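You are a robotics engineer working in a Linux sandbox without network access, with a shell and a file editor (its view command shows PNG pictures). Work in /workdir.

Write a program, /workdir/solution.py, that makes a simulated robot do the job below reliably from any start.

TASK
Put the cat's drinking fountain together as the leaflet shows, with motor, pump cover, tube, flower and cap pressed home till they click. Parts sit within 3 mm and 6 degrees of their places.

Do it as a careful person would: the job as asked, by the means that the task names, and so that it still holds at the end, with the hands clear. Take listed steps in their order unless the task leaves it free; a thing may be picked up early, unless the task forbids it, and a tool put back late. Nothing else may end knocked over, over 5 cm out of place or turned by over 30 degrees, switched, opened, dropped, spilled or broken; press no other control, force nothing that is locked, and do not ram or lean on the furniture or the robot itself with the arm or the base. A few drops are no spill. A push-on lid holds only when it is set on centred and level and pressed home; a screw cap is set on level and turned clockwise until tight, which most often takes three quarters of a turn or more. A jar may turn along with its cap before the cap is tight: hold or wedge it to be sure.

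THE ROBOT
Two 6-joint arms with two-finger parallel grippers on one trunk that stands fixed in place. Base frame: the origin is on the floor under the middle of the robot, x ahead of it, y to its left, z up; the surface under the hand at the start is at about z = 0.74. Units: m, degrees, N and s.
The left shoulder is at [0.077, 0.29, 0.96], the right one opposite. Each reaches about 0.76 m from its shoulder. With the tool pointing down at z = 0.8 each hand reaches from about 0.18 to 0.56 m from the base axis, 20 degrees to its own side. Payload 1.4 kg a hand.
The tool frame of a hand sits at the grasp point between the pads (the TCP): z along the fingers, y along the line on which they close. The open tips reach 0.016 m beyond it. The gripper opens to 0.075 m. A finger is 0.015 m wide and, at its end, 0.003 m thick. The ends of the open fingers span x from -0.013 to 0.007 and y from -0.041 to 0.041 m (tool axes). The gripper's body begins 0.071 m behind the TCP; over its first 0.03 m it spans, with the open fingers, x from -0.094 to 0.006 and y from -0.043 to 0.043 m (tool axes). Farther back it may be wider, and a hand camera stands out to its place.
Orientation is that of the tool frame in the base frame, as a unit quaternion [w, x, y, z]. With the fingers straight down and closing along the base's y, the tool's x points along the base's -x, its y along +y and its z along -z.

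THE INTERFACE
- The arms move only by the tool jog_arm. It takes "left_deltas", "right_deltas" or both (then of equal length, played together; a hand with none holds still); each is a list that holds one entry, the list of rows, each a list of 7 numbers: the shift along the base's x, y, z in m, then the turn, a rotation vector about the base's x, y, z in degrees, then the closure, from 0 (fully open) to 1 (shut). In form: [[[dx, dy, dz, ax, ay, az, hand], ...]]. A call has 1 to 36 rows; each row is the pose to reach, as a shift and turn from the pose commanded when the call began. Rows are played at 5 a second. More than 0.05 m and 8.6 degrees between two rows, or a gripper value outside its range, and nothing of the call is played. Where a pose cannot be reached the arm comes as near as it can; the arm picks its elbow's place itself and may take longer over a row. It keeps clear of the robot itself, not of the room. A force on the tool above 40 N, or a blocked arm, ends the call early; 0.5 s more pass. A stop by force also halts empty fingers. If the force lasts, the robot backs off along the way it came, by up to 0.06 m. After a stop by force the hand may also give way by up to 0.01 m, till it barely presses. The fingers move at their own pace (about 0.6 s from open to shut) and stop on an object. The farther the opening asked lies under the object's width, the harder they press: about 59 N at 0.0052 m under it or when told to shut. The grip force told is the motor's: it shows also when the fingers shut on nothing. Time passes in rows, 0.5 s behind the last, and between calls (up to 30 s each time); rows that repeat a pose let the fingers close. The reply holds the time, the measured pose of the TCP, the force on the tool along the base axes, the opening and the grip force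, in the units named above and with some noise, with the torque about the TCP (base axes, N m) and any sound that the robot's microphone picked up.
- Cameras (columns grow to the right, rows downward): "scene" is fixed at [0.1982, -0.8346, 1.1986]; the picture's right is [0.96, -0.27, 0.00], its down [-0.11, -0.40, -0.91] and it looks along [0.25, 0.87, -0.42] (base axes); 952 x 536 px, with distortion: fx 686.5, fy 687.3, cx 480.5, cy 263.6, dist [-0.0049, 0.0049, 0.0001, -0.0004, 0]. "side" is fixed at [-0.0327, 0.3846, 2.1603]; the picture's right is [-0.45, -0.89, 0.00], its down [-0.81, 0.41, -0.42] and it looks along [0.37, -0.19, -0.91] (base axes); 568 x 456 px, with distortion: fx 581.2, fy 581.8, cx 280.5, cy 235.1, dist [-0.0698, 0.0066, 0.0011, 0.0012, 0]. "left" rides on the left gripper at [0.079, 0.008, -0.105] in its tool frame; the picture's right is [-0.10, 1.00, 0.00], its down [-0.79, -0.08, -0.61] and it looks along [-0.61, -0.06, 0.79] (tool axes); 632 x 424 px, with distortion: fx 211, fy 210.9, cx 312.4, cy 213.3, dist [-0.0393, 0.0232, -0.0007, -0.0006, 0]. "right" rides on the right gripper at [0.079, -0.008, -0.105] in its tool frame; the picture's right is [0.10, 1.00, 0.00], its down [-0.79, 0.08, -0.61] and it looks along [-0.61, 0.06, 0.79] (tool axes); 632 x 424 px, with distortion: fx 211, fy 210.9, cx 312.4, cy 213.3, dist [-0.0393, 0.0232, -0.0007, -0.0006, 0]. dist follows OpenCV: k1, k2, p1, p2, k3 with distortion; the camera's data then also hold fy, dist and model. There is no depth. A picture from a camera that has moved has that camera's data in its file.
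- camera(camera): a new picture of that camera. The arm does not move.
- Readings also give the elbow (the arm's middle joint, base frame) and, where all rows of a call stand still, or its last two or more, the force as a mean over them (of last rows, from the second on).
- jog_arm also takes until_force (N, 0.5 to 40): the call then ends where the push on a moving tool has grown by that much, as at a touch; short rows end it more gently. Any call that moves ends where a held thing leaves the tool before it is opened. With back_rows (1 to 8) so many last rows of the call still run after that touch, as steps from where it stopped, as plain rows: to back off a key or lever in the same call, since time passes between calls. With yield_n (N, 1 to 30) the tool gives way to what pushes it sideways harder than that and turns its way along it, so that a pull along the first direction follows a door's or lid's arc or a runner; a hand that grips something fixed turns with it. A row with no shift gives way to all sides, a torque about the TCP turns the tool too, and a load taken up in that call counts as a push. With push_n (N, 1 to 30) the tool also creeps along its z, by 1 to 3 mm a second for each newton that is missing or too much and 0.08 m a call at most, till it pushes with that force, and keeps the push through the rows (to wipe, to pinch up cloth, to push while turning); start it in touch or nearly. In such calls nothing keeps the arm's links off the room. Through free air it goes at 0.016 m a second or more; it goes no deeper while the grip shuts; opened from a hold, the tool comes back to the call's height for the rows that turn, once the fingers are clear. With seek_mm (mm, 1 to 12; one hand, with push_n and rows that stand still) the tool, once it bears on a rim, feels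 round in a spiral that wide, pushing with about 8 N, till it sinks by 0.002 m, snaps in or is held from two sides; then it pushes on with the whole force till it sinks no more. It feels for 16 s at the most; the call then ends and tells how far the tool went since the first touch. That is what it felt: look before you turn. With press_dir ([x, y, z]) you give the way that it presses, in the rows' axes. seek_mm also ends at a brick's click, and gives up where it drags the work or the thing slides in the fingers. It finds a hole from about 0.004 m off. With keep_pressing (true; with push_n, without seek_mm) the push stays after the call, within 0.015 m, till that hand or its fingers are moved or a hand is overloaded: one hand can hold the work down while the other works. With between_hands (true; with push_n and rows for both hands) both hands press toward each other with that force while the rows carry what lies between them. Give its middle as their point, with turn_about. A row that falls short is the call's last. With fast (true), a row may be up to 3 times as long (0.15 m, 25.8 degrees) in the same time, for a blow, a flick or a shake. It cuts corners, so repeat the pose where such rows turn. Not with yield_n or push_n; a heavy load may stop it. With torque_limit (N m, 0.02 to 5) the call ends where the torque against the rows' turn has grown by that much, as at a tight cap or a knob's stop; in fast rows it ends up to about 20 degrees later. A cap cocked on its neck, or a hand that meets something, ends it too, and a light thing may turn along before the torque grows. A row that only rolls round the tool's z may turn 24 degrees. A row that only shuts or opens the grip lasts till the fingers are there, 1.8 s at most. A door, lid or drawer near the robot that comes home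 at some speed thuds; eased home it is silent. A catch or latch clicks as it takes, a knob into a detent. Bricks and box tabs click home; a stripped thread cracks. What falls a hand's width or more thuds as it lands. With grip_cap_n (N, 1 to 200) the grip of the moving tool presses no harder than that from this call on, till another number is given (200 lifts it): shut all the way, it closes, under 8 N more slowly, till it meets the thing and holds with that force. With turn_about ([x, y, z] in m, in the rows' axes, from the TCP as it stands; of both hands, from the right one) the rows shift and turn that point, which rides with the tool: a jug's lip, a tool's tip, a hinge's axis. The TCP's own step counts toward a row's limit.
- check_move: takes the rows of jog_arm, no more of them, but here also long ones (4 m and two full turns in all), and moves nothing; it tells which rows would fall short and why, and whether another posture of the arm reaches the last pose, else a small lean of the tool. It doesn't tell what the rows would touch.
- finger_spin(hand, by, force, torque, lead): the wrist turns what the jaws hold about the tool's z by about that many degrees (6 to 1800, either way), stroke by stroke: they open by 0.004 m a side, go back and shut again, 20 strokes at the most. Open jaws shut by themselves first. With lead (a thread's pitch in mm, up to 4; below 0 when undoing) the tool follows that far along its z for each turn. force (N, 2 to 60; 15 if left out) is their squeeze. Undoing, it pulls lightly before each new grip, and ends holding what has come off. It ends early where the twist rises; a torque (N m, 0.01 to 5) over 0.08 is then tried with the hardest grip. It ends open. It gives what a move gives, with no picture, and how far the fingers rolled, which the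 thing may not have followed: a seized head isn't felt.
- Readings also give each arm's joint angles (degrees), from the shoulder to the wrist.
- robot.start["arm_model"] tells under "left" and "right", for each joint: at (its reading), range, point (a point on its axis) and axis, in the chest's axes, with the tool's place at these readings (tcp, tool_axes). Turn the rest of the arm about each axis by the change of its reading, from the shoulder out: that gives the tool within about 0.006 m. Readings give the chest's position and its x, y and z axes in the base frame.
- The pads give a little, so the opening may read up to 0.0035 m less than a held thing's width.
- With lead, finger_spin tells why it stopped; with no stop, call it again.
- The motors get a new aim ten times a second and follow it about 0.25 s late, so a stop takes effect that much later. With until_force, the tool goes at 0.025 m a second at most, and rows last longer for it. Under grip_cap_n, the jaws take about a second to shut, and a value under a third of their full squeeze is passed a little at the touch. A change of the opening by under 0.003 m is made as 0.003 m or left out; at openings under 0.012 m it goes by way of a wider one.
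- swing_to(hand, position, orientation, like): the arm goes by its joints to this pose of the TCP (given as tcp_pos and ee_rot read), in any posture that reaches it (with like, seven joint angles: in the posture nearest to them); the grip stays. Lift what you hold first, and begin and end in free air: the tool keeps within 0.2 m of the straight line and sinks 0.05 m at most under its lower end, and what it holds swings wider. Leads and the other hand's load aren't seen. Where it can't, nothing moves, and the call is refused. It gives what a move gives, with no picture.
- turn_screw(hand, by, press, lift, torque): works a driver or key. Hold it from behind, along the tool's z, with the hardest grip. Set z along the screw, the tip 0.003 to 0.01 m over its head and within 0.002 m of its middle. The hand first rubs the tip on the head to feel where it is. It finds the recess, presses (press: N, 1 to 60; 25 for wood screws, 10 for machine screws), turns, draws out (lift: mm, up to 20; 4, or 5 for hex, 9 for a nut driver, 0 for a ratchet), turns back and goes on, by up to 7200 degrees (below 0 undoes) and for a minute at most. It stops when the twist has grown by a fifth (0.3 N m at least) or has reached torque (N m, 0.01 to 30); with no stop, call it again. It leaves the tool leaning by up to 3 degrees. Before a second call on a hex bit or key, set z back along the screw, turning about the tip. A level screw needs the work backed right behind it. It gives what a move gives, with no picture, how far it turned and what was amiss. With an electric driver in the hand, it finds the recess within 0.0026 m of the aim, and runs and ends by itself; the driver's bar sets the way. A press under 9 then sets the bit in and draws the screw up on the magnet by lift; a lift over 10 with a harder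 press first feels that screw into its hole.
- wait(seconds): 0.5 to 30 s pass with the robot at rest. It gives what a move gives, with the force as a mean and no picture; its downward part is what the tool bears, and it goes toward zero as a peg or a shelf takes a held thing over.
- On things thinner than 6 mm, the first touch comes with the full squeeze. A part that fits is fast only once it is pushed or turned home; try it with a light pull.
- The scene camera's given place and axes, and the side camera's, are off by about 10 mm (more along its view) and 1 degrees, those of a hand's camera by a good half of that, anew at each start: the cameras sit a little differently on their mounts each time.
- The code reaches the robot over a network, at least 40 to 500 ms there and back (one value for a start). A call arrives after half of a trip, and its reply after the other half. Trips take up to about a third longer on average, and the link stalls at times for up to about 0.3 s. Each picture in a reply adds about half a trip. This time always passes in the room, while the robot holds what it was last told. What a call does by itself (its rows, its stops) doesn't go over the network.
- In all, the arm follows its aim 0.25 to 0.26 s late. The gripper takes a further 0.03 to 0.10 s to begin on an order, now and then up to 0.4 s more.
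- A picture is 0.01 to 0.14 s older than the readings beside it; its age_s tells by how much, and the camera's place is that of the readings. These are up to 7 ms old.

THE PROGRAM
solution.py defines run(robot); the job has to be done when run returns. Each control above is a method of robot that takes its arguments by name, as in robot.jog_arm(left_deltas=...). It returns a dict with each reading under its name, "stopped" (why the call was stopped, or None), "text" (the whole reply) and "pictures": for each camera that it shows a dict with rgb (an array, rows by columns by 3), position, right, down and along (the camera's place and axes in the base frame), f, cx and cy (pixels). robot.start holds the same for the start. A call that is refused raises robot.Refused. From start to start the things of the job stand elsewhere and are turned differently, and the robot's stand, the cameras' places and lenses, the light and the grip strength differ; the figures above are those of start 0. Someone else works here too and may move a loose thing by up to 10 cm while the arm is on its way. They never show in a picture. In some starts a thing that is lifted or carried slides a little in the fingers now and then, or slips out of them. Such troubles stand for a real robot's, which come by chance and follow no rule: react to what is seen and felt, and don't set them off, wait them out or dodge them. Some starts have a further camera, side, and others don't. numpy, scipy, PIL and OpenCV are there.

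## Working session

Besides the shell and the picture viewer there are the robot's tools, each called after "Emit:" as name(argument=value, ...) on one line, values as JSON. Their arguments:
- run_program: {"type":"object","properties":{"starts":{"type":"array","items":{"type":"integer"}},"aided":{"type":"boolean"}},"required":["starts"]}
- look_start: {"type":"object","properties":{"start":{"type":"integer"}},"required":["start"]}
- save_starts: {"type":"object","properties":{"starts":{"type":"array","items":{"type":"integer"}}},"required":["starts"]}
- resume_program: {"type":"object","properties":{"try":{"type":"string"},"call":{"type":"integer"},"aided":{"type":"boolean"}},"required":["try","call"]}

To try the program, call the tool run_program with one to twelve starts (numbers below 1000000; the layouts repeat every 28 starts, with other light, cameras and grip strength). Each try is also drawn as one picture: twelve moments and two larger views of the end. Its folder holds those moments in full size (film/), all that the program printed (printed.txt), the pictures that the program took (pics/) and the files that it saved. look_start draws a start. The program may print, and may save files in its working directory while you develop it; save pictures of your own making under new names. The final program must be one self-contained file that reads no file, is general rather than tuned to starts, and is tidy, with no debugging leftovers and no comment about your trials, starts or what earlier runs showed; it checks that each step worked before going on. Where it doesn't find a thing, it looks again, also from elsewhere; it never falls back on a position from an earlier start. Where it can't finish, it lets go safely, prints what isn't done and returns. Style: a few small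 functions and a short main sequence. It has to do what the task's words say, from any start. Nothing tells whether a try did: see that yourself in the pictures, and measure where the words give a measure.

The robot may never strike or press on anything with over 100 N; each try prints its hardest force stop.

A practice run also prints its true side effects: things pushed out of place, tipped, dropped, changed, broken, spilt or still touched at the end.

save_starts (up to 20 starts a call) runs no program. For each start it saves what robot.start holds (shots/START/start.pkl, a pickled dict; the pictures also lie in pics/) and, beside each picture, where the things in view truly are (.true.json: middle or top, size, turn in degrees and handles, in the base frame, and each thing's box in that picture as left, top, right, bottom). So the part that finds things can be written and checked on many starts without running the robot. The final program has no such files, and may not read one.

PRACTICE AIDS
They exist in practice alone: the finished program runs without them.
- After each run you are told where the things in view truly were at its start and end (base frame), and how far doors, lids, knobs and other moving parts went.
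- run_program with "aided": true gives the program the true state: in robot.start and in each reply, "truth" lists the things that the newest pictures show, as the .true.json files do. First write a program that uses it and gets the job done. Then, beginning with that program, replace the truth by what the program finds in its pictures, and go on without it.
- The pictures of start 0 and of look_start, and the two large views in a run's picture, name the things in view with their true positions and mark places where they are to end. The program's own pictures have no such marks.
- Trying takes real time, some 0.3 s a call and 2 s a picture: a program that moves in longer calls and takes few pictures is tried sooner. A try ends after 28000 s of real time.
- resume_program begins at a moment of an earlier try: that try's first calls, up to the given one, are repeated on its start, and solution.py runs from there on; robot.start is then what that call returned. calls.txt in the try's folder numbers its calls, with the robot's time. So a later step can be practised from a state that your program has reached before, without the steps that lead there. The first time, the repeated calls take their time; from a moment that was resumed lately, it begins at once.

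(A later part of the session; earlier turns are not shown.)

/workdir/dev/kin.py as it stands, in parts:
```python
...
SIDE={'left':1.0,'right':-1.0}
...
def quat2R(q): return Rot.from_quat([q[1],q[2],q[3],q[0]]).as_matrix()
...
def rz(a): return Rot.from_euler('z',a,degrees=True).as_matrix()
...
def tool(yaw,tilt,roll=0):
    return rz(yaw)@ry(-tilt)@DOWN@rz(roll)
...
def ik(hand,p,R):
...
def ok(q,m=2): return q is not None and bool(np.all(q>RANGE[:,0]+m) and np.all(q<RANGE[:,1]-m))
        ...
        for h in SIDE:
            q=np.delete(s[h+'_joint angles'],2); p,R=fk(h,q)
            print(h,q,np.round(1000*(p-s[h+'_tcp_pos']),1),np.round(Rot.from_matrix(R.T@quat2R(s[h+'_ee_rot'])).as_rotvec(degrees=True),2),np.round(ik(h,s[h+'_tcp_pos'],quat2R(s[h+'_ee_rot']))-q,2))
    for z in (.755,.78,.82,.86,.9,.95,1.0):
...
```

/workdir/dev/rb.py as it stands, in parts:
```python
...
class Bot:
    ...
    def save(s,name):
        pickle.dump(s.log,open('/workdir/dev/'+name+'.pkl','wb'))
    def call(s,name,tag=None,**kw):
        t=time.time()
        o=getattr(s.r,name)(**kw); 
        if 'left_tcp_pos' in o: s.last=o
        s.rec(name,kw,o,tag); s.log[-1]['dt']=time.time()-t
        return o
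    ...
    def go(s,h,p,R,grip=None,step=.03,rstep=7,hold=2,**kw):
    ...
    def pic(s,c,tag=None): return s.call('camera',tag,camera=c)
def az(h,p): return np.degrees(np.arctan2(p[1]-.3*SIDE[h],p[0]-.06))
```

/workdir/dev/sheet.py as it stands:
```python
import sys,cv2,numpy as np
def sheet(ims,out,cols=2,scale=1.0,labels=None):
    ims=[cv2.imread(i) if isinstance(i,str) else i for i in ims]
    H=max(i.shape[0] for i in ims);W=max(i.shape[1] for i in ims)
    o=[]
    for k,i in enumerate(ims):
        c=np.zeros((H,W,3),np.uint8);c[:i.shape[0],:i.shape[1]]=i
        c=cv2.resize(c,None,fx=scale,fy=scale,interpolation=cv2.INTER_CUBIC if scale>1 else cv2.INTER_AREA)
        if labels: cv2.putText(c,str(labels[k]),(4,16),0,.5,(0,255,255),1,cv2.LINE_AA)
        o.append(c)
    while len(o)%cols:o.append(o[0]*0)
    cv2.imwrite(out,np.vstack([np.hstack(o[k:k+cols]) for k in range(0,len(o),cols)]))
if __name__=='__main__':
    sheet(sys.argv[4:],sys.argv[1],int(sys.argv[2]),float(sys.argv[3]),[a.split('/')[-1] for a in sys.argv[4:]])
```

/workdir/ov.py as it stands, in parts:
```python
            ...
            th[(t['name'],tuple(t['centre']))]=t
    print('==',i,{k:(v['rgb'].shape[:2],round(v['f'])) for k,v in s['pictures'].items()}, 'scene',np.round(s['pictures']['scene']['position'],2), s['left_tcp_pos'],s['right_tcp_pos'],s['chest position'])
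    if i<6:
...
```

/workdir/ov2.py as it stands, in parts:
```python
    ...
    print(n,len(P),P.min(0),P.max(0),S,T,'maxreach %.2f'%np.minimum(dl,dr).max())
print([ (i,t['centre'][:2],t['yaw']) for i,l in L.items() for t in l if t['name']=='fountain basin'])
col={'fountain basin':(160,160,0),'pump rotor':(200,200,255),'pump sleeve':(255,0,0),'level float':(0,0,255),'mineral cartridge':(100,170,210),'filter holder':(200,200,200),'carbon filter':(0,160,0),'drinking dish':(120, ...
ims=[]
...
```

View /workdir/v/a.png

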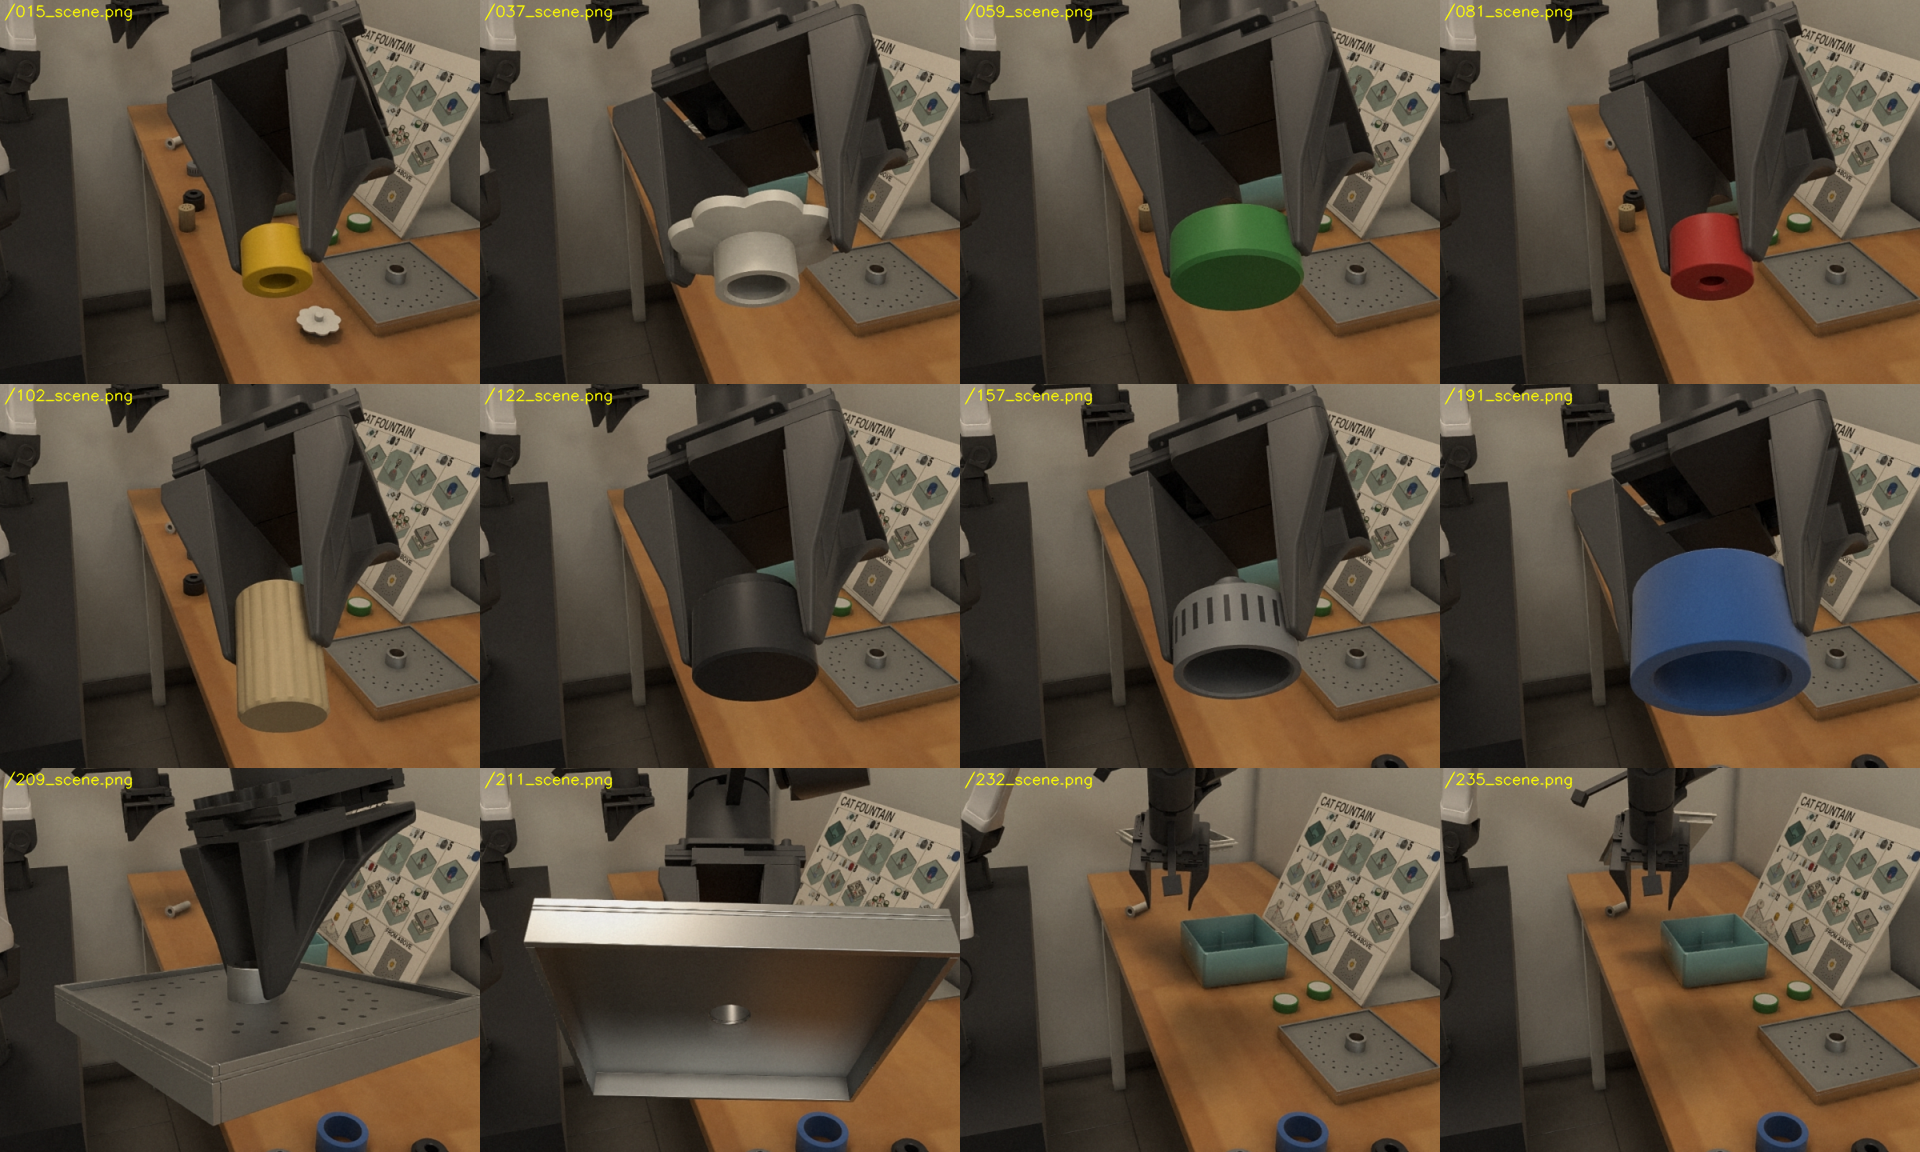

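View /workdir/v/b.png

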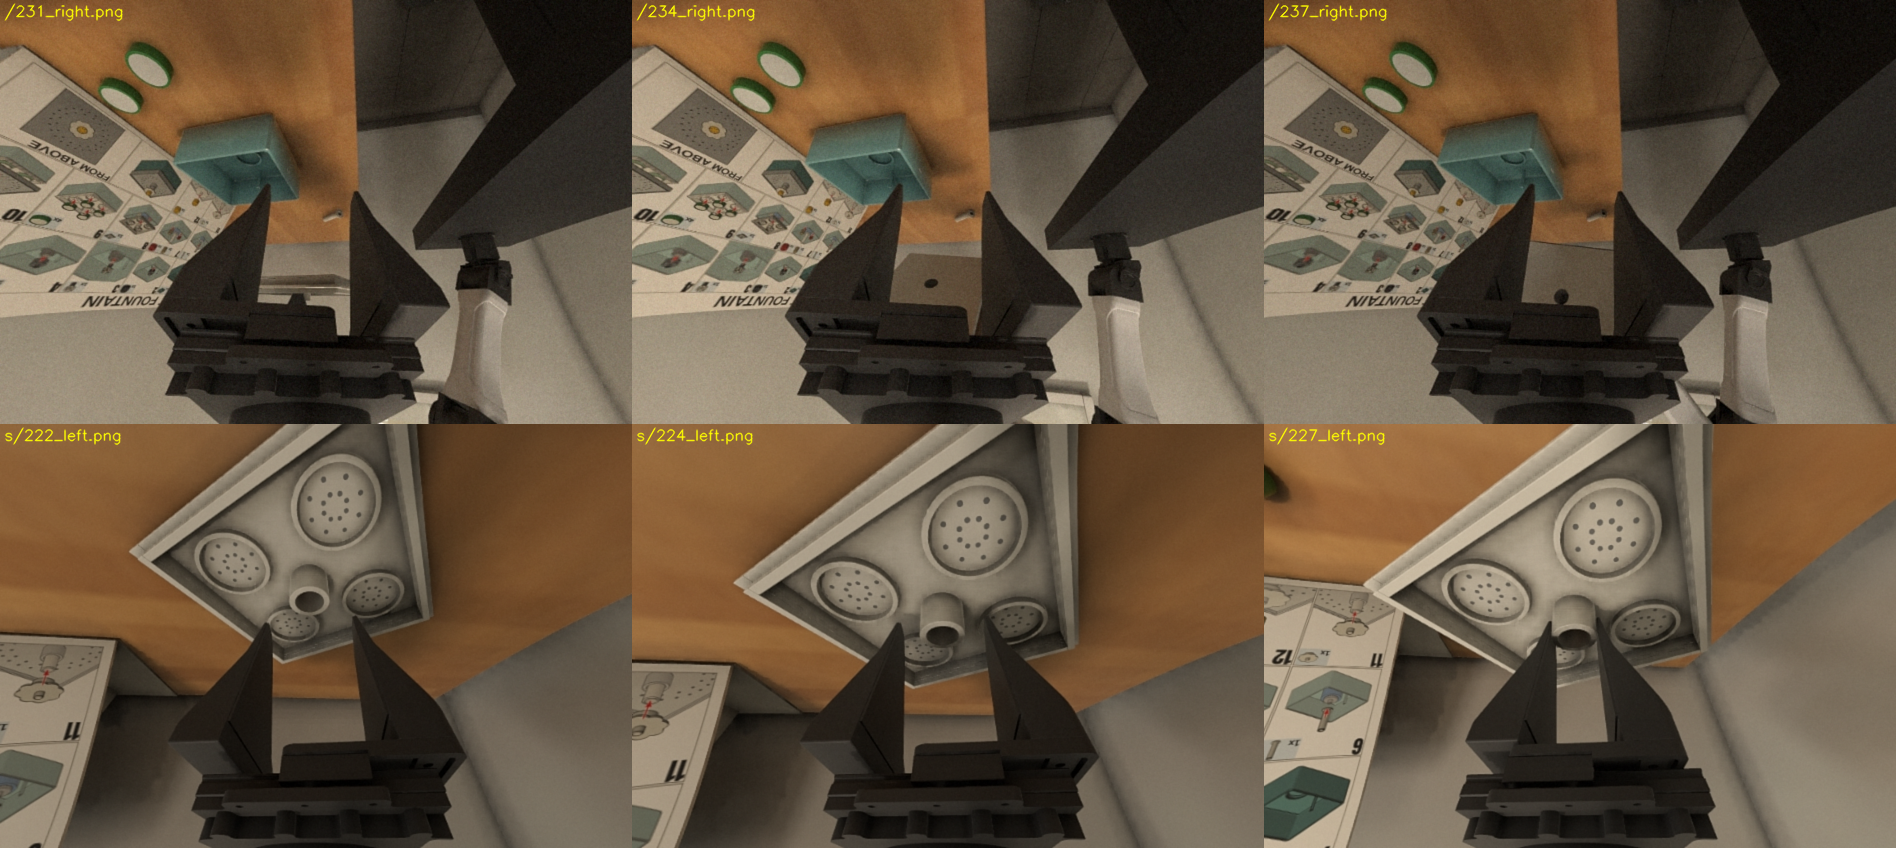

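```bash
cd /workdir; cat > dev/vis.py <<'E'
import numpy as np,cv2,pickle
from scipy.spatial.transform import Rotation as Rot
from scipy.optimize import least_squares
from kin import *
def T(R=np.eye(3),p=(0,0,0)):
    M=np.eye(4);M[:3,:3]=R;M[:3,3]=p;return M
def ap(M,P): return P@M[:3,:3].T+M[:3,3]
inv=np.linalg.inv
def dT(x): return T(Rot.from_rotvec(x[3:6]).as_matrix(),x[:3])
def lg(M): return np.r_[M[:3,3],Rot.from_matrix(M[:3,:3]).as_rotvec()]
def fmt(M):
    x=lg(M);return '[%6.1f %6.1f %6.1f | %5.2f %5.2f %5.2f]'%(*(x[:3]*1000),*np.degrees(x[3:]))
class View:
    def __init__(s,d):
        s.rgb=np.asarray(d['rgb']);s.f=np.array([d['f'],d.get('fy',d['f'])]);s.c=np.array([d['cx'],d['cy']]);s.k=np.array(d.get('dist',[0]*5),float)
        R=np.array([d['right'],d['down'],d['along']],float).T
        s.T=T(Rot.from_matrix(R).as_matrix(),d['position'])
        s.im=cv2.GaussianBlur(np.log(s.rgb.astype(np.float32)+12),(0,0),.7)
    def proj(s,P):
        z=np.maximum(P[...,2],1e-3);x=P[...,0]/z;y=P[...,1]/z;r=x*x+y*y;k=s.k
        g=1+k[0]*r+k[1]*r*r
        return np.stack([x*g+2*k[2]*x*y+k[3]*(r+2*x*x),y*g+k[2]*(r+2*y*y)+2*k[3]*x*y],-1)*s.f+s.c
    def ray(s,uv):
        K=np.array([[s.f[0],0,s.c[0]],[0,s.f[1],s.c[1]],[0,0,1]])
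        xy=cv2.undistortPointsIter(np.array(uv,float).reshape(-1,1,2),K,s.k,None,None,(3,30,1e-6))[:,0]
        return np.c_[xy,np.ones(len(xy))]
    def samp(s,uv,im=None):
        return cv2.remap(s.im if im is None else im,uv[...,0].astype(np.float32),uv[...,1].astype(np.float32),cv2.INTER_CUBIC,borderMode=cv2.BORDER_REPLICATE)
def zoom(v,box,sc,pts=(),gain=1.0,grid=0):
    x0,y0,x1,y1=[int(a) for a in box]
    im=cv2.warpAffine(v.rgb[...,::-1],np.array([[sc,0,-sc*x0],[0,sc,-sc*y0]],float),(int((x1-x0)*sc),int((y1-y0)*sc)),flags=cv2.INTER_CUBIC)
    im=(255*(im/255.)**(1/gain)).astype(np.uint8)
    if grid:
        for x in range(-(-x0//grid)*grid,x1,grid):
            cv2.line(im,(int((x-x0)*sc),0),(int((x-x0)*sc),8),(0,255,255));cv2.putText(im,str(x),(int((x-x0)*sc)-10,20),0,.35,(0,255,255))
            for y in range(-(-y0//grid)*grid,y1,grid): cv2.circle(im,(int((x-x0)*sc),int((y-y0)*sc)),1,(0,255,255),-1)
        for y in range(-(-y0//grid)*grid,y1,grid):
            cv2.putText(im,str(y),(2,int((y-y0)*sc)+4),0,.35,(0,255,255))
    for uv,c in pts:
        for u in uv: cv2.circle(im,tuple(np.round(np.clip((u-[x0,y0])*sc*16,-1e6,1e6)).astype(int)),20,c,-1,cv2.LINE_AA,4)
    return im
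def load(name):
    L=pickle.load(open('/workdir/dev/'+name+'.pkl','rb'));out=[];last=None
    for e in L:
        o=e['o']
        if 'left_tcp_pos' in o:last=o
        for c,d in o['pictures'].items():
            v=View(d);v.cam=c;v.o=last;v.truth=o.get('truth');v.tag=e['tag'];out.append(v)
            if c in SIDE: v.tool=T(quat2R(last[c+'_ee_rot']),last[c+'_tcp_pos']);v.w=last[c+'_width'];v.q=np.delete(last[c+'_joint angles'],2)
    return out
E
python3 - <<'E'
import sys
sys.path.insert(0,'dev')
from vis import *
from sheet import sheet
V=load('e2');S=[v for v in V if v.cam=='scene'][1:]
print([ (i,v.cam) for i,v in enumerate(V)])
sheet([zoom(v,(420,250,690,480),2.3,gain=1.4,grid=20) for v in S[:8]],'v/a.png',3)
L=pickle.load(open('dev/e2.pkl','rb'))
e=[e for e in L if e['name']=='camera'][3];print({k:v for k,v in e['o'].items() if k not in('pictures','truth')}); print(len(e['o']['truth']))
E
```

```text
[(0, 'scene'), (1, 'right'), (2, 'left'), (3, 'side'), (4, 'right'), (5, 'right'), (6, 'right'), (7, 'scene'), (8, 'right'), (9, 'right'), (10, 'right'), (11, 'scene'), (12, 'right'), (13, 'right'), (14, 'right'), (15, 'scene'), (16, 'right'), (17, 'right'), (18, 'right'), (19, 'scene'), (20, 'right'), (21, 'right'), (22, 'right'), (23, 'scene'), (24, 'right'), (25, 'right'), (26, 'right'), (27, 'scene'), (28, 'left'), (29, 'left'), (30, 'left'), (31, 'right'), (32, 'right'), (33, 'right'), (34, 'scene'), (35, 'left'), (36, 'left'), (37, 'left'), (38, 'right'), (39, 'right'), (40, 'right'), (41, 'scene'), (42, 'right'), (43, 'right'), (44, 'right'), (45, 'scene'), (46, 'scene'), (47, 'left'), (48, 'left'), (49, 'left'), (50, 'right'), (51, 'scene'), (52, 'right'), (53, 'scene'), (54, 'right'), (55, 'scene')]
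{'stopped': None, 'text': 'taken', 'taken': ''}
16
```

View /workdir/v/a.png

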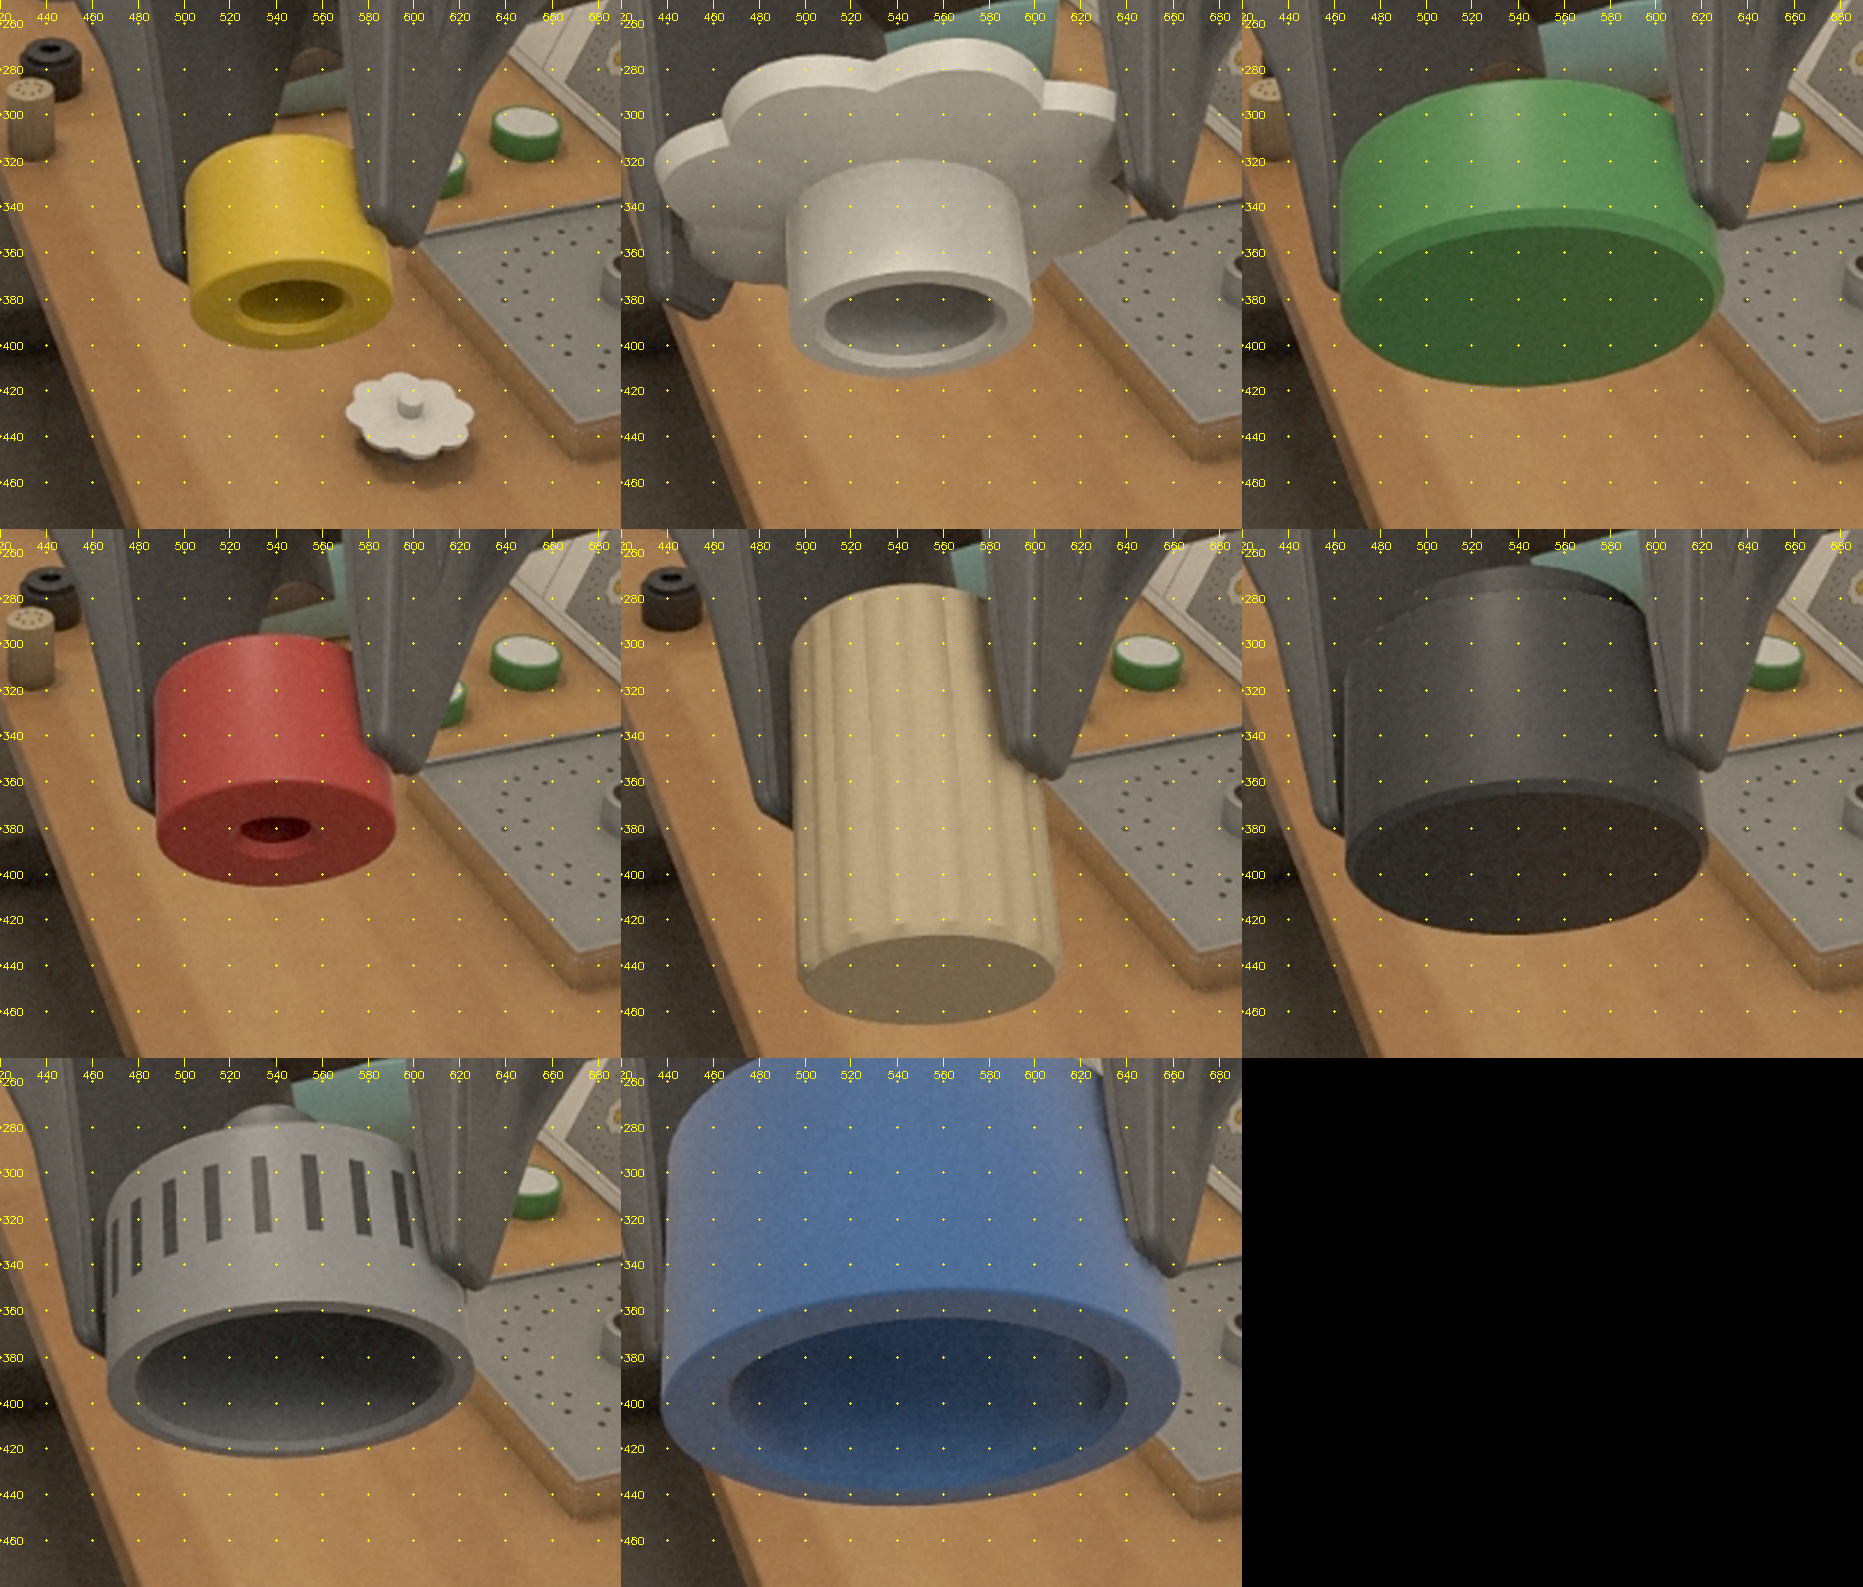

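```bash
cd /workdir; cat >> dev/rb.py <<'E'
def frame(z,x):
    z=np.array(z,float);z/=np.linalg.norm(z);x=np.array(x,float);x=x-z*(x@z);x/=np.linalg.norm(x)
    return np.stack([x,np.cross(z,x),z],1)
def tilt_for(h,p,z=.86):
    for t in range(10,55,5):
        if ok(ik(h,[p[0],p[1],z],tool(az(h,p),t))): return t
def pick(b,h,xy,z,w,roll=0,t=None,H=.87,f=25):
    t=tilt_for(h,xy) if t is None else t; R=rz(roll)@tool(az(h,xy),t)
    g=1-min(.075,w+.024)/.075
    b.go(h,[*xy,H],R,g); 
    b.go(h,[*xy,z+.03],R); b.pic(h)
    b.go(h,[*xy,z],R,step=.01); b.pic(h)
    o=b.go(h,[*xy,z],R,1,hold=4,grip_cap_n=f)
    print('pick',xy,t,'w',o[h+'_width'],o[h+'_grip_force'],o[h+'_tcp_pos'],o[h+'_ft_force'],o['stopped'])
    o=b.go(h,[*xy,H],R); b.pic(h)
    print('   lifted',o[h+'_width'],o[h+'_tcp_pos'],o[h+'_mean force'],o['stopped'])
    return t
def put(b,h,xy,z,t,w,roll=0,H=.87):
    R=rz(roll)@tool(az(h,xy),t)
    b.go(h,[*xy,H],R);b.go(h,[*xy,z+.012],R)
    o=b.go(h,[*xy,z-.001],R,step=.005)
    b.go(h,[*xy,z-.001],R,1-min(.075,w+.024)/.075,hold=3)
    b.go(h,[*xy,H],R)
E
cat > solution.py <<'E'
import sys,os
sys.path.insert(0,'/workdir/dev')
from rb import *
def run(robot):
    b=Bot(robot)
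    T={}
    for t in robot.start['truth']: T.setdefault(t['name'],[]).append(t)
    def look(h,c,back,zt,t,yaw):
        R=tool(yaw,t); d=np.array([np.cos(np.radians(yaw)),np.sin(np.radians(yaw))])
        p=np.array([*(np.array(c)+d*back),zt])
        if not ok(ik(h,p,R)): print('unreach',c,back,t); return
        b.go(h,[*p[:2],.86],R,0); b.go(h,p,R); b.pic(h); b.go(h,[*p[:2],.86],R)
    try:
        b.go('right',[.3,-.45,.98],tool(-20,0))
        h='left'
        xy=T['filter holder'][0]['centre'][:2]
        look(h,xy,0,.80,20,-10); look(h,xy,.03,.83,30,-10)
        t=pick(b,h,xy,.768,.03); put(b,h,(.6,.42),.768,t,.03)
        look(h,(.6,.42),-.12,.762,38,20)
        look(h,(.6,.42),-.13,.762,35,-15)
        xy=T['pump rotor'][0]['centre'][:2]
        look(h,xy,.05,.762,35,-10); look(h,xy,.09,.785,30,-10); look(h,xy,.0,.785,40,-10)
        xy=T['riser tube'][0]['centre'][:2]
        look(h,xy,.055,.775,25,0); look(h,xy,.0,.79,25,70); look(h,xy,.0,.79,25,-70)
        xy=T['pump motor'][0]['centre'][:2]
        look(h,xy,.06,.79,25,-10)
        xy=T['pump cover'][0]['centre'][:2]
        t=pick(b,h,xy,.765,.04); put(b,h,(.48,.38),.765,t,.04)
        look(h,(.48,.38),.05,.78,25,-30)
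        xy=T['pump motor'][0]['centre'][:2]
        t=pick(b,h,xy,.766,.04); put(b,h,(.48,.46),.766,t,.04)
        b.go('left',[.3,.45,.95],tool(20,0))
        h='right'
        xy=T['mineral cartridge'][0]['centre'][:2]
        t=pick(b,h,xy,.778,.028); put(b,h,(.46,-.57),.778,t,.028)
        # basin: grip the right wall near its front end
        c=np.array(T['fountain basin'][0]['centre']); a=T['fountain basin'][0]['yaw']+90
        p=c+rz(a)@[-.02,-.0785,0]; p[2]=.80; R=tool(a,20)
        b.go(h,p+[0,0,.08],R,.6); b.pic(h); b.go(h,p,R,step=.01); b.pic(h)
        o=b.go(h,p,R,1,hold=5,grip_cap_n=40); print(o['text'])
        o=b.go(h,p+[-.085,.05,0],R,step=.01); print(o['text'])
        o=b.go(h,p+[-.085,.05,0],R,.6,hold=3)
        b.go(h,p+[-.085,.05,.08],R,0)
        c=c+[-.085,.05,0]
        for back,z,t,yaw in [(0,.86,10,28),(.03,.83,15,28),(.0,.80,10,28),(0.02,.82,15,-20),(0.0,.82,15,70),(-.03,.9,5,30)]:
            look(h,c[:2],back,z,t,yaw)
        b.go('right',[.3,-.45,.98],tool(-20,0))
        h='left'
        for back,z,t,yaw in [(0,.86,25,-38),(.03,.84,30,-38),(.0,.82,25,-70),(-.04,.9,15,-38)]:
            look(h,c[:2],back,z,t,yaw)
        b.go('left',[.3,.45,.95],tool(20,0))
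        b.pic('scene')
    finally:
        b.save('e3')
E
```

```text
(no output)
```

Emit:
run_program(starts=[1], aided=true)

```text
start 1: the program ran to its end; ended at 262 s after 145 calls; force stops 0; side effects: none; picture: runs/005_start1/film.png
truly, at the start (base frame, m): fountain basin middle [0.591, -0.098, 0.775], turned -86.0 degrees; pump rotor middle [0.466, 0.194, 0.754], turned 13.0 degrees; pump sleeve middle [0.546, 0.046, 0.756], turned -98.0 degrees; level float middle [0.458, -0.404, 0.749], turned 106.0 degrees; mineral cartridge middle [0.451, -0.139, 0.761], turned 44.0 degrees; filter holder middle [0.595, 0.19, 0.753], turned -90.0 degrees; carbon filter middle [0.528, -0.262, 0.748], turned -79.0 degrees; carbon filter middle [0.462, -0.299, 0.748], turned 75.0 degrees; carbon filter middle [0.662, -0.256, 0.748], turned -154.0 degrees; carbon filter middle [0.636, 0.054, 0.748], turned 6.0 degrees; drinking dish middle [0.605, -0.39, 0.757], turned -93.0 degrees; pump motor middle [0.447, 0.076, 0.755], turned -152.0 degrees; pump cover middle [0.453, -0.048, 0.757], turned -61.0 degrees; riser tube middle [0.463, 0.301, 0.752], turned -4.0 degrees; flower spout middle [0.463, -0.492, 0.753], turned 137.0 degrees; bubbler cap middle [0.461, -0.224, 0.748], turned -98.0 degrees
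truly, at the end (base frame, m): fountain basin middle [0.526, -0.059, 0.775], turned -87.0 degrees; pump rotor middle [0.466, 0.194, 0.754], turned 13.0 degrees; pump sleeve middle [0.545, 0.05, 0.756], turned -101.0 degrees; level float middle [0.458, -0.404, 0.749], turned 106.0 degrees; mineral cartridge middle [0.459, -0.568, 0.761], turned -12.0 degrees; filter holder middle [0.601, 0.42, 0.753], turned -66.0 degrees; carbon filter middle [0.528, -0.262, 0.748], turned -79.0 degrees; carbon filter middle [0.462, -0.299, 0.748], turned 75.0 degrees; carbon filter middle [0.662, -0.256, 0.748], turned -154.0 degrees; carbon filter middle [0.636, 0.054, 0.748], turned 6.0 degrees; drinking dish middle [0.605, -0.39, 0.757], turned -93.0 degrees; pump motor middle [0.474, 0.459, 0.761], turned -103.0 degrees; pump cover middle [0.477, 0.38, 0.757], turned -9.0 degrees; riser tube middle [0.463, 0.301, 0.752], turned -4.0 degrees; flower spout middle [0.463, -0.492, 0.753], turned 137.0 degrees; bubbler cap middle [0.461, -0.224, 0.748], turned -98.0 degrees
pick [0.595, 0.19] 20 w 0.0269 21.4 [0.5939, 0.1899, 0.7671] [3.5, -0.8, 0.3] None
   lifted 0.0269 [0.5944, 0.1897, 0.8698] [-3.64, 0.95, -1.21] None
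pick [0.453, -0.048] 15 w 0.0389 20.9 [0.4528, -0.049, 0.766] [-1.8, 1.1, -0.4] None
   lifted 0.0389 [0.4531, -0.0476, 0.8695] [0.09, -0.29, -0.11] None
pick [0.447, 0.076] 10 w 0.0392 26.1 [0.4472, 0.0753, 0.7666] [0.0, 0.7, 1.9] None
   lifted 0.0392 [0.448, 0.076, 0.869] [-1.15, 0.73, -1.07] None
pick [0.451, -0.139] 10 w 0.0269 27.1 [0.4515, -0.1391, 0.7784] [1.4, 0.9, 2.6] None
   lifted 0.0269 [0.4512, -0.1392, 0.8682] [0.39, 0.09, -1.57] None
time_s: 196.9
left_tcp_pos: [0.3019, 0.4493, 0.9495]
left_ee_rot: [0.003, -0.175, 0.984, 0.001]
left_ft_force: [0.1, 0.9, 0.0]
left_mean force: [0.02, -0.12, 0.02]
left_wrist_torque: [0.02, 0.02, 0.03]
left_width: 0.0641
left_grip_force: 0.0
left_joint angles: [-30.2, 12.1, 0.0, 98.0, 69.5, 90.0, -9.9]
left_elbow: [0.1251, 0.3379, 1.2181]
right_tcp_pos: [0.5766, -0.1762, 0.7996]
right_ee_rot: [0.175, -0.024, 0.984, 0.01]
right_ft_force: [2.8, 1.2, 0.2]
right_mean force: [1.89, 1.07, 0.32]
right_wrist_torque: [-0.05, 0.24, -0.26]
right_width: 0.005
right_grip_force: 32.6
right_joint angles: [13.6, 58.3, 0.0, 58.8, 42.9, 93.1, 10.3]
right_elbow: [0.2979, -0.2419, 1.099]
right joints allow a turn about the tool's z of: [110.0, -130.0]
chest position: [0.0, 0.0001, 0.9599]
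chest axes: [[1.0, 0.0, 0.0], [0.0, 1.0, 0.0], [0.0, 0.0, 1.0]]
time_s: 200.1
left_tcp_pos: [0.3019, 0.4493, 0.9495]
left_ee_rot: [0.003, -0.175, 0.984, 0.001]
left_ft_force: [0.4, -0.4, 0.7]
left_mean force: [0.08, 0.13, 0.15]
left_wrist_torque: [-0.04, -0.03, 0.03]
left_width: 0.0641
left_grip_force: 0.0
left_joint angles: [-30.2, 12.1, 0.0, 98.0, 69.5, 90.0, -9.9]
left_elbow: [0.1251, 0.3379, 1.2181]
right_tcp_pos: [0.5053, -0.1304, 0.8021]
right_ee_rot: [0.2, -0.006, 0.98, -0.001]
right_ft_force: [4.8, -3.2, -1.2]
right_mean force: [4.9, -2.34, -0.86]
right_wrist_torque: [0.35, -0.19, -0.42]
right_width: 0.005
right_grip_force: 32.2
right_joint angles: [22.0, 43.1, 0.0, 86.9, 28.5, 98.5, 19.7]
right_elbow: [0.2461, -0.2252, 1.1529]
right joints allow a turn about the tool's z of: [100.0, -140.0]
chest position: [0.0001, -0.0, 0.9599]
chest axes: [[1.0, 0.0, -0.0001], [0.0, 1.0, 0.0001], [0.0001, -0.0001, 1.0]]
unreach [ 0.506 -0.048] -0.03 5
unreach [ 0.506 -0.048] -0.04 15
```

```bash
cd /workdir; python3 - <<'E'
import sys
sys.path.insert(0,'dev')
from vis import *
from sheet import sheet
V=load('e3')
idx=[4,5,9,10,11,12,13,14,15,16,17,21,33,34,35,36,37,38,39,40]
print(len(V))
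idx=[i for i in idx if i<len(V)]
sheet([V[i].rgb[:260,:,::-1] for i in idx],'v/a.png',3,1,idx)
E
```

```text
39
```

View /workdir/v/a.png

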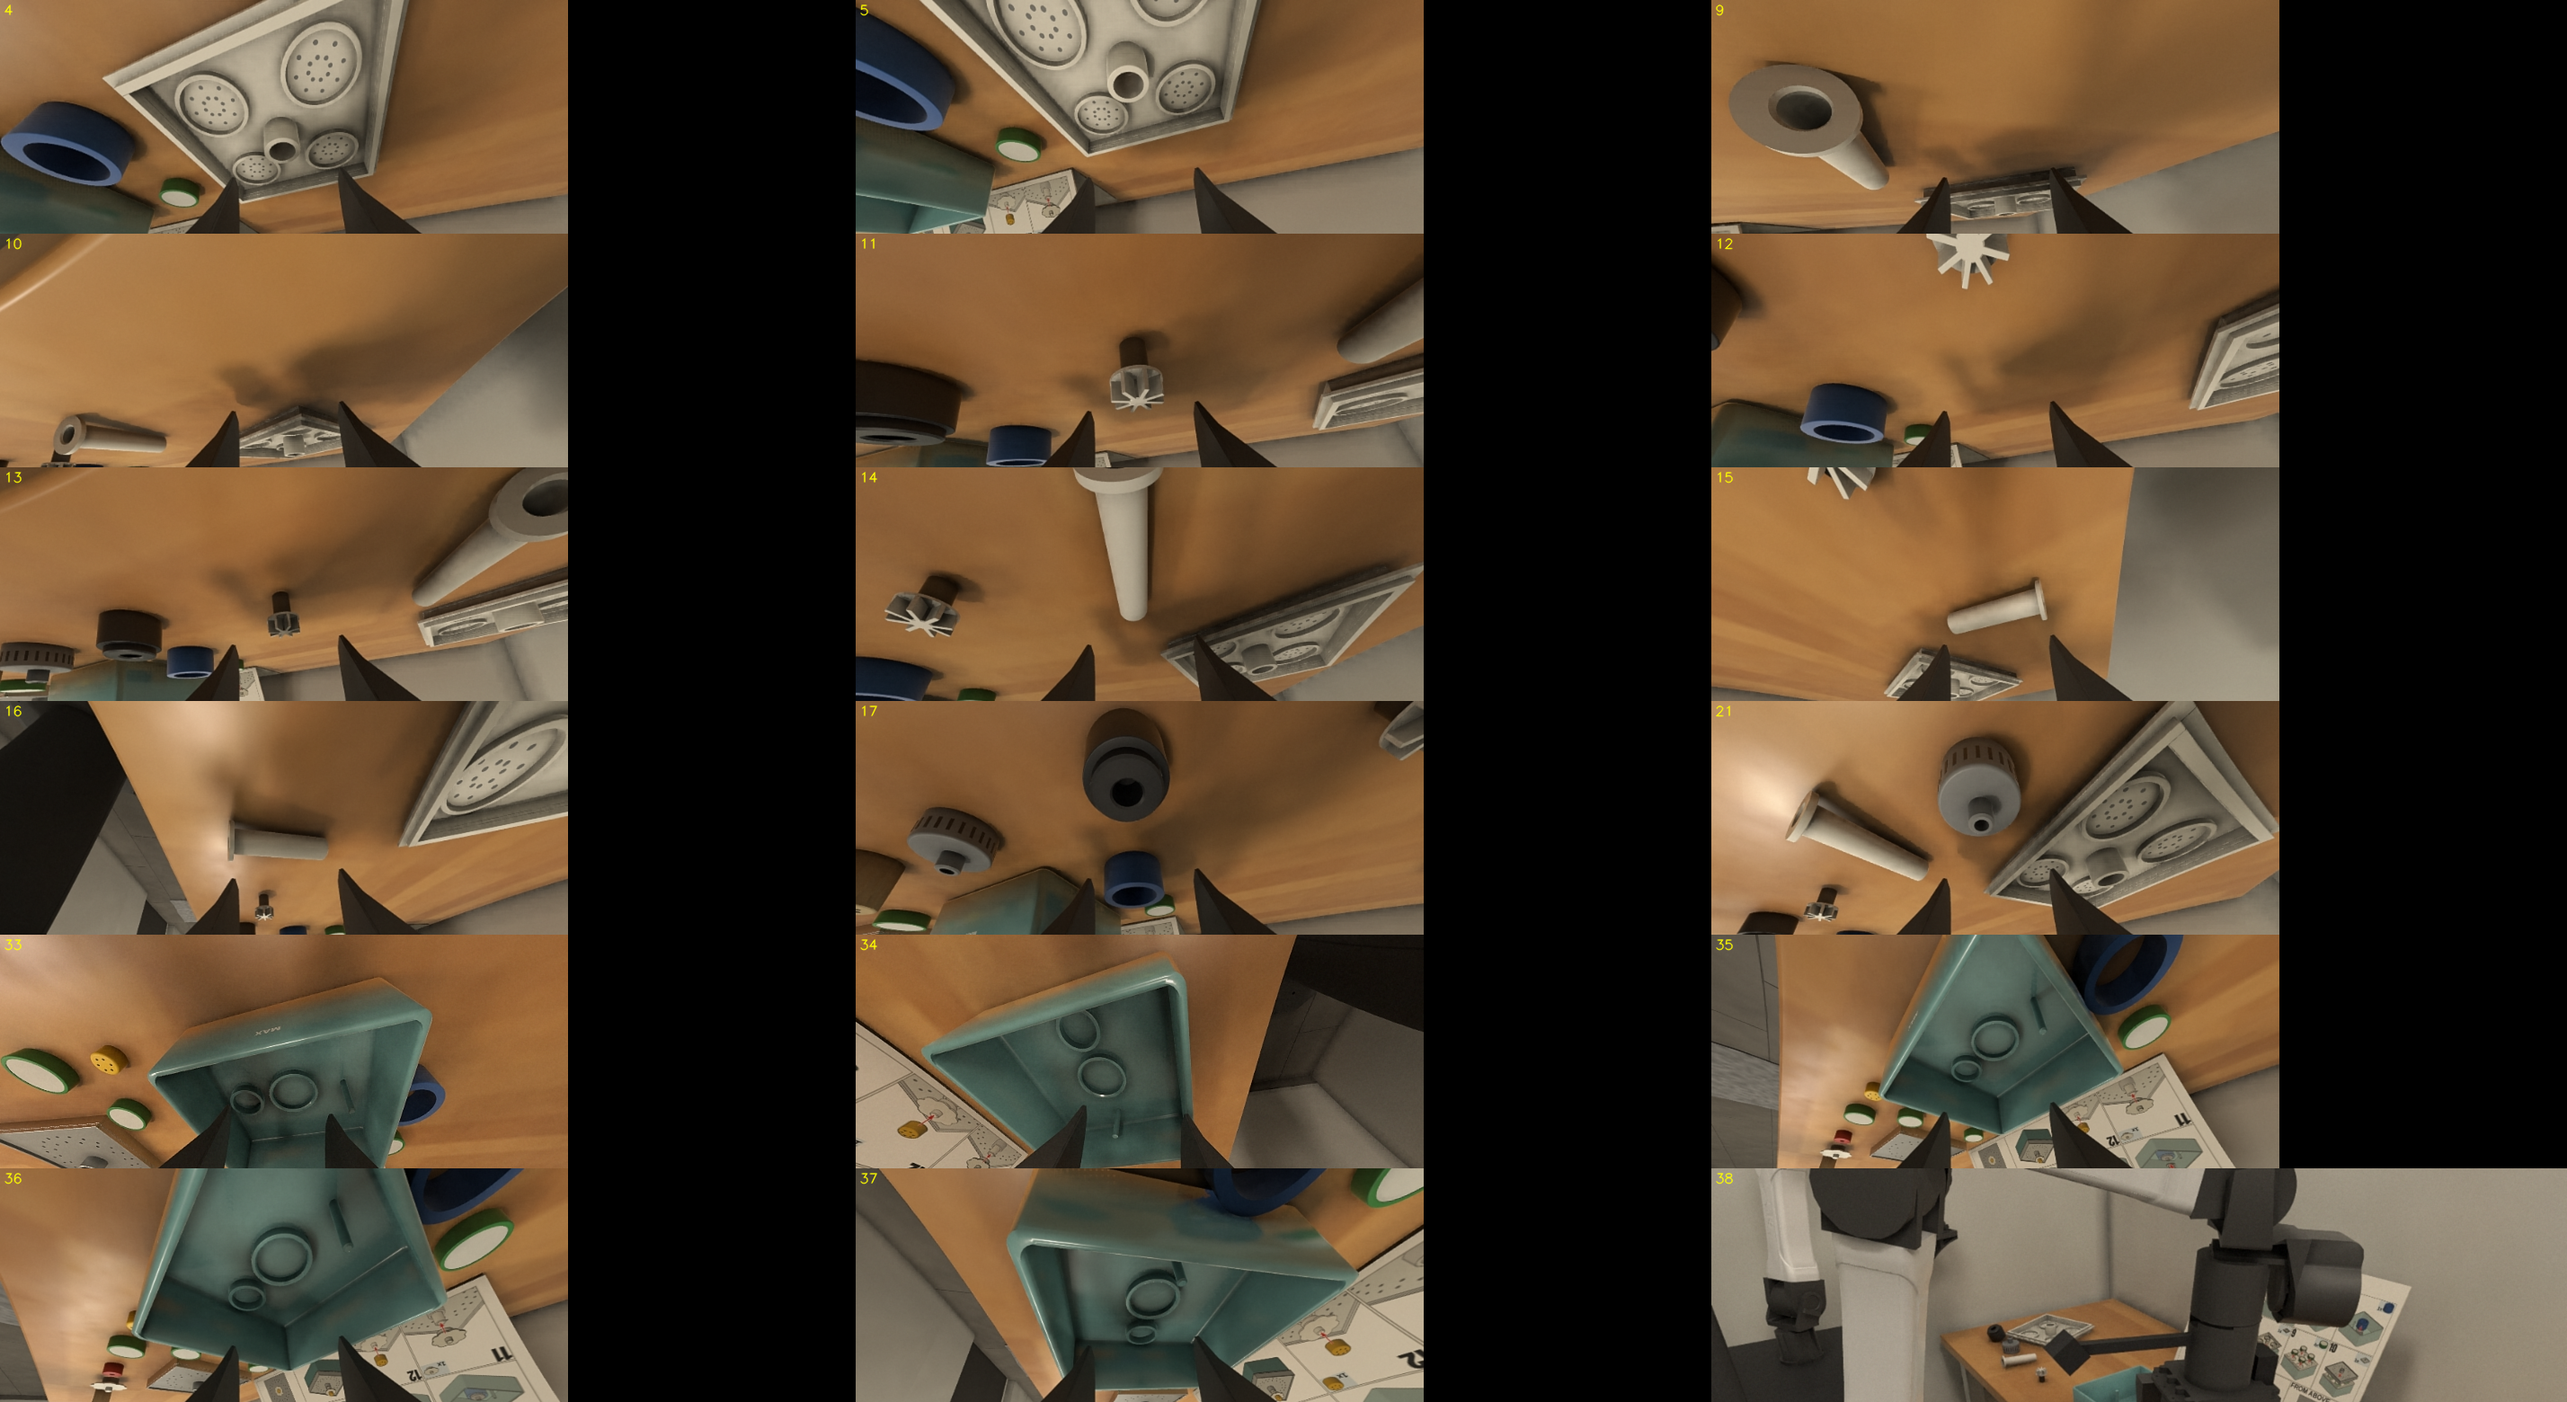

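```bash
cd /workdir; python3 - <<'E'
import sys
sys.path.insert(0,'dev')
from vis import *
from sheet import sheet
V=load('e3');W=load('e2')
sheet([zoom(V[11],(260,100,370,210),5.5,gain=1.6),zoom(V[17],(230,0,370,140),4.3,gain=2),zoom(V[21],(230,30,360,160),4.6,gain=1.6),zoom(V[4],(100,20,250,170),4,gain=1.2),zoom(V[10],(240,160,400,260),3.8,gain=1.6),zoom(V[13],(450,80,632,220),3.3,gain=1.5)],'v/a.png',3)
sheet([zoom(V[11],(120,160,520,424),2.4,gain=2.2,grid=20),zoom(W[6],(120,140,520,424),2.4,gain=2.2,grid=20)],'v/b.png',2)
E
```

```text
(no output)
```

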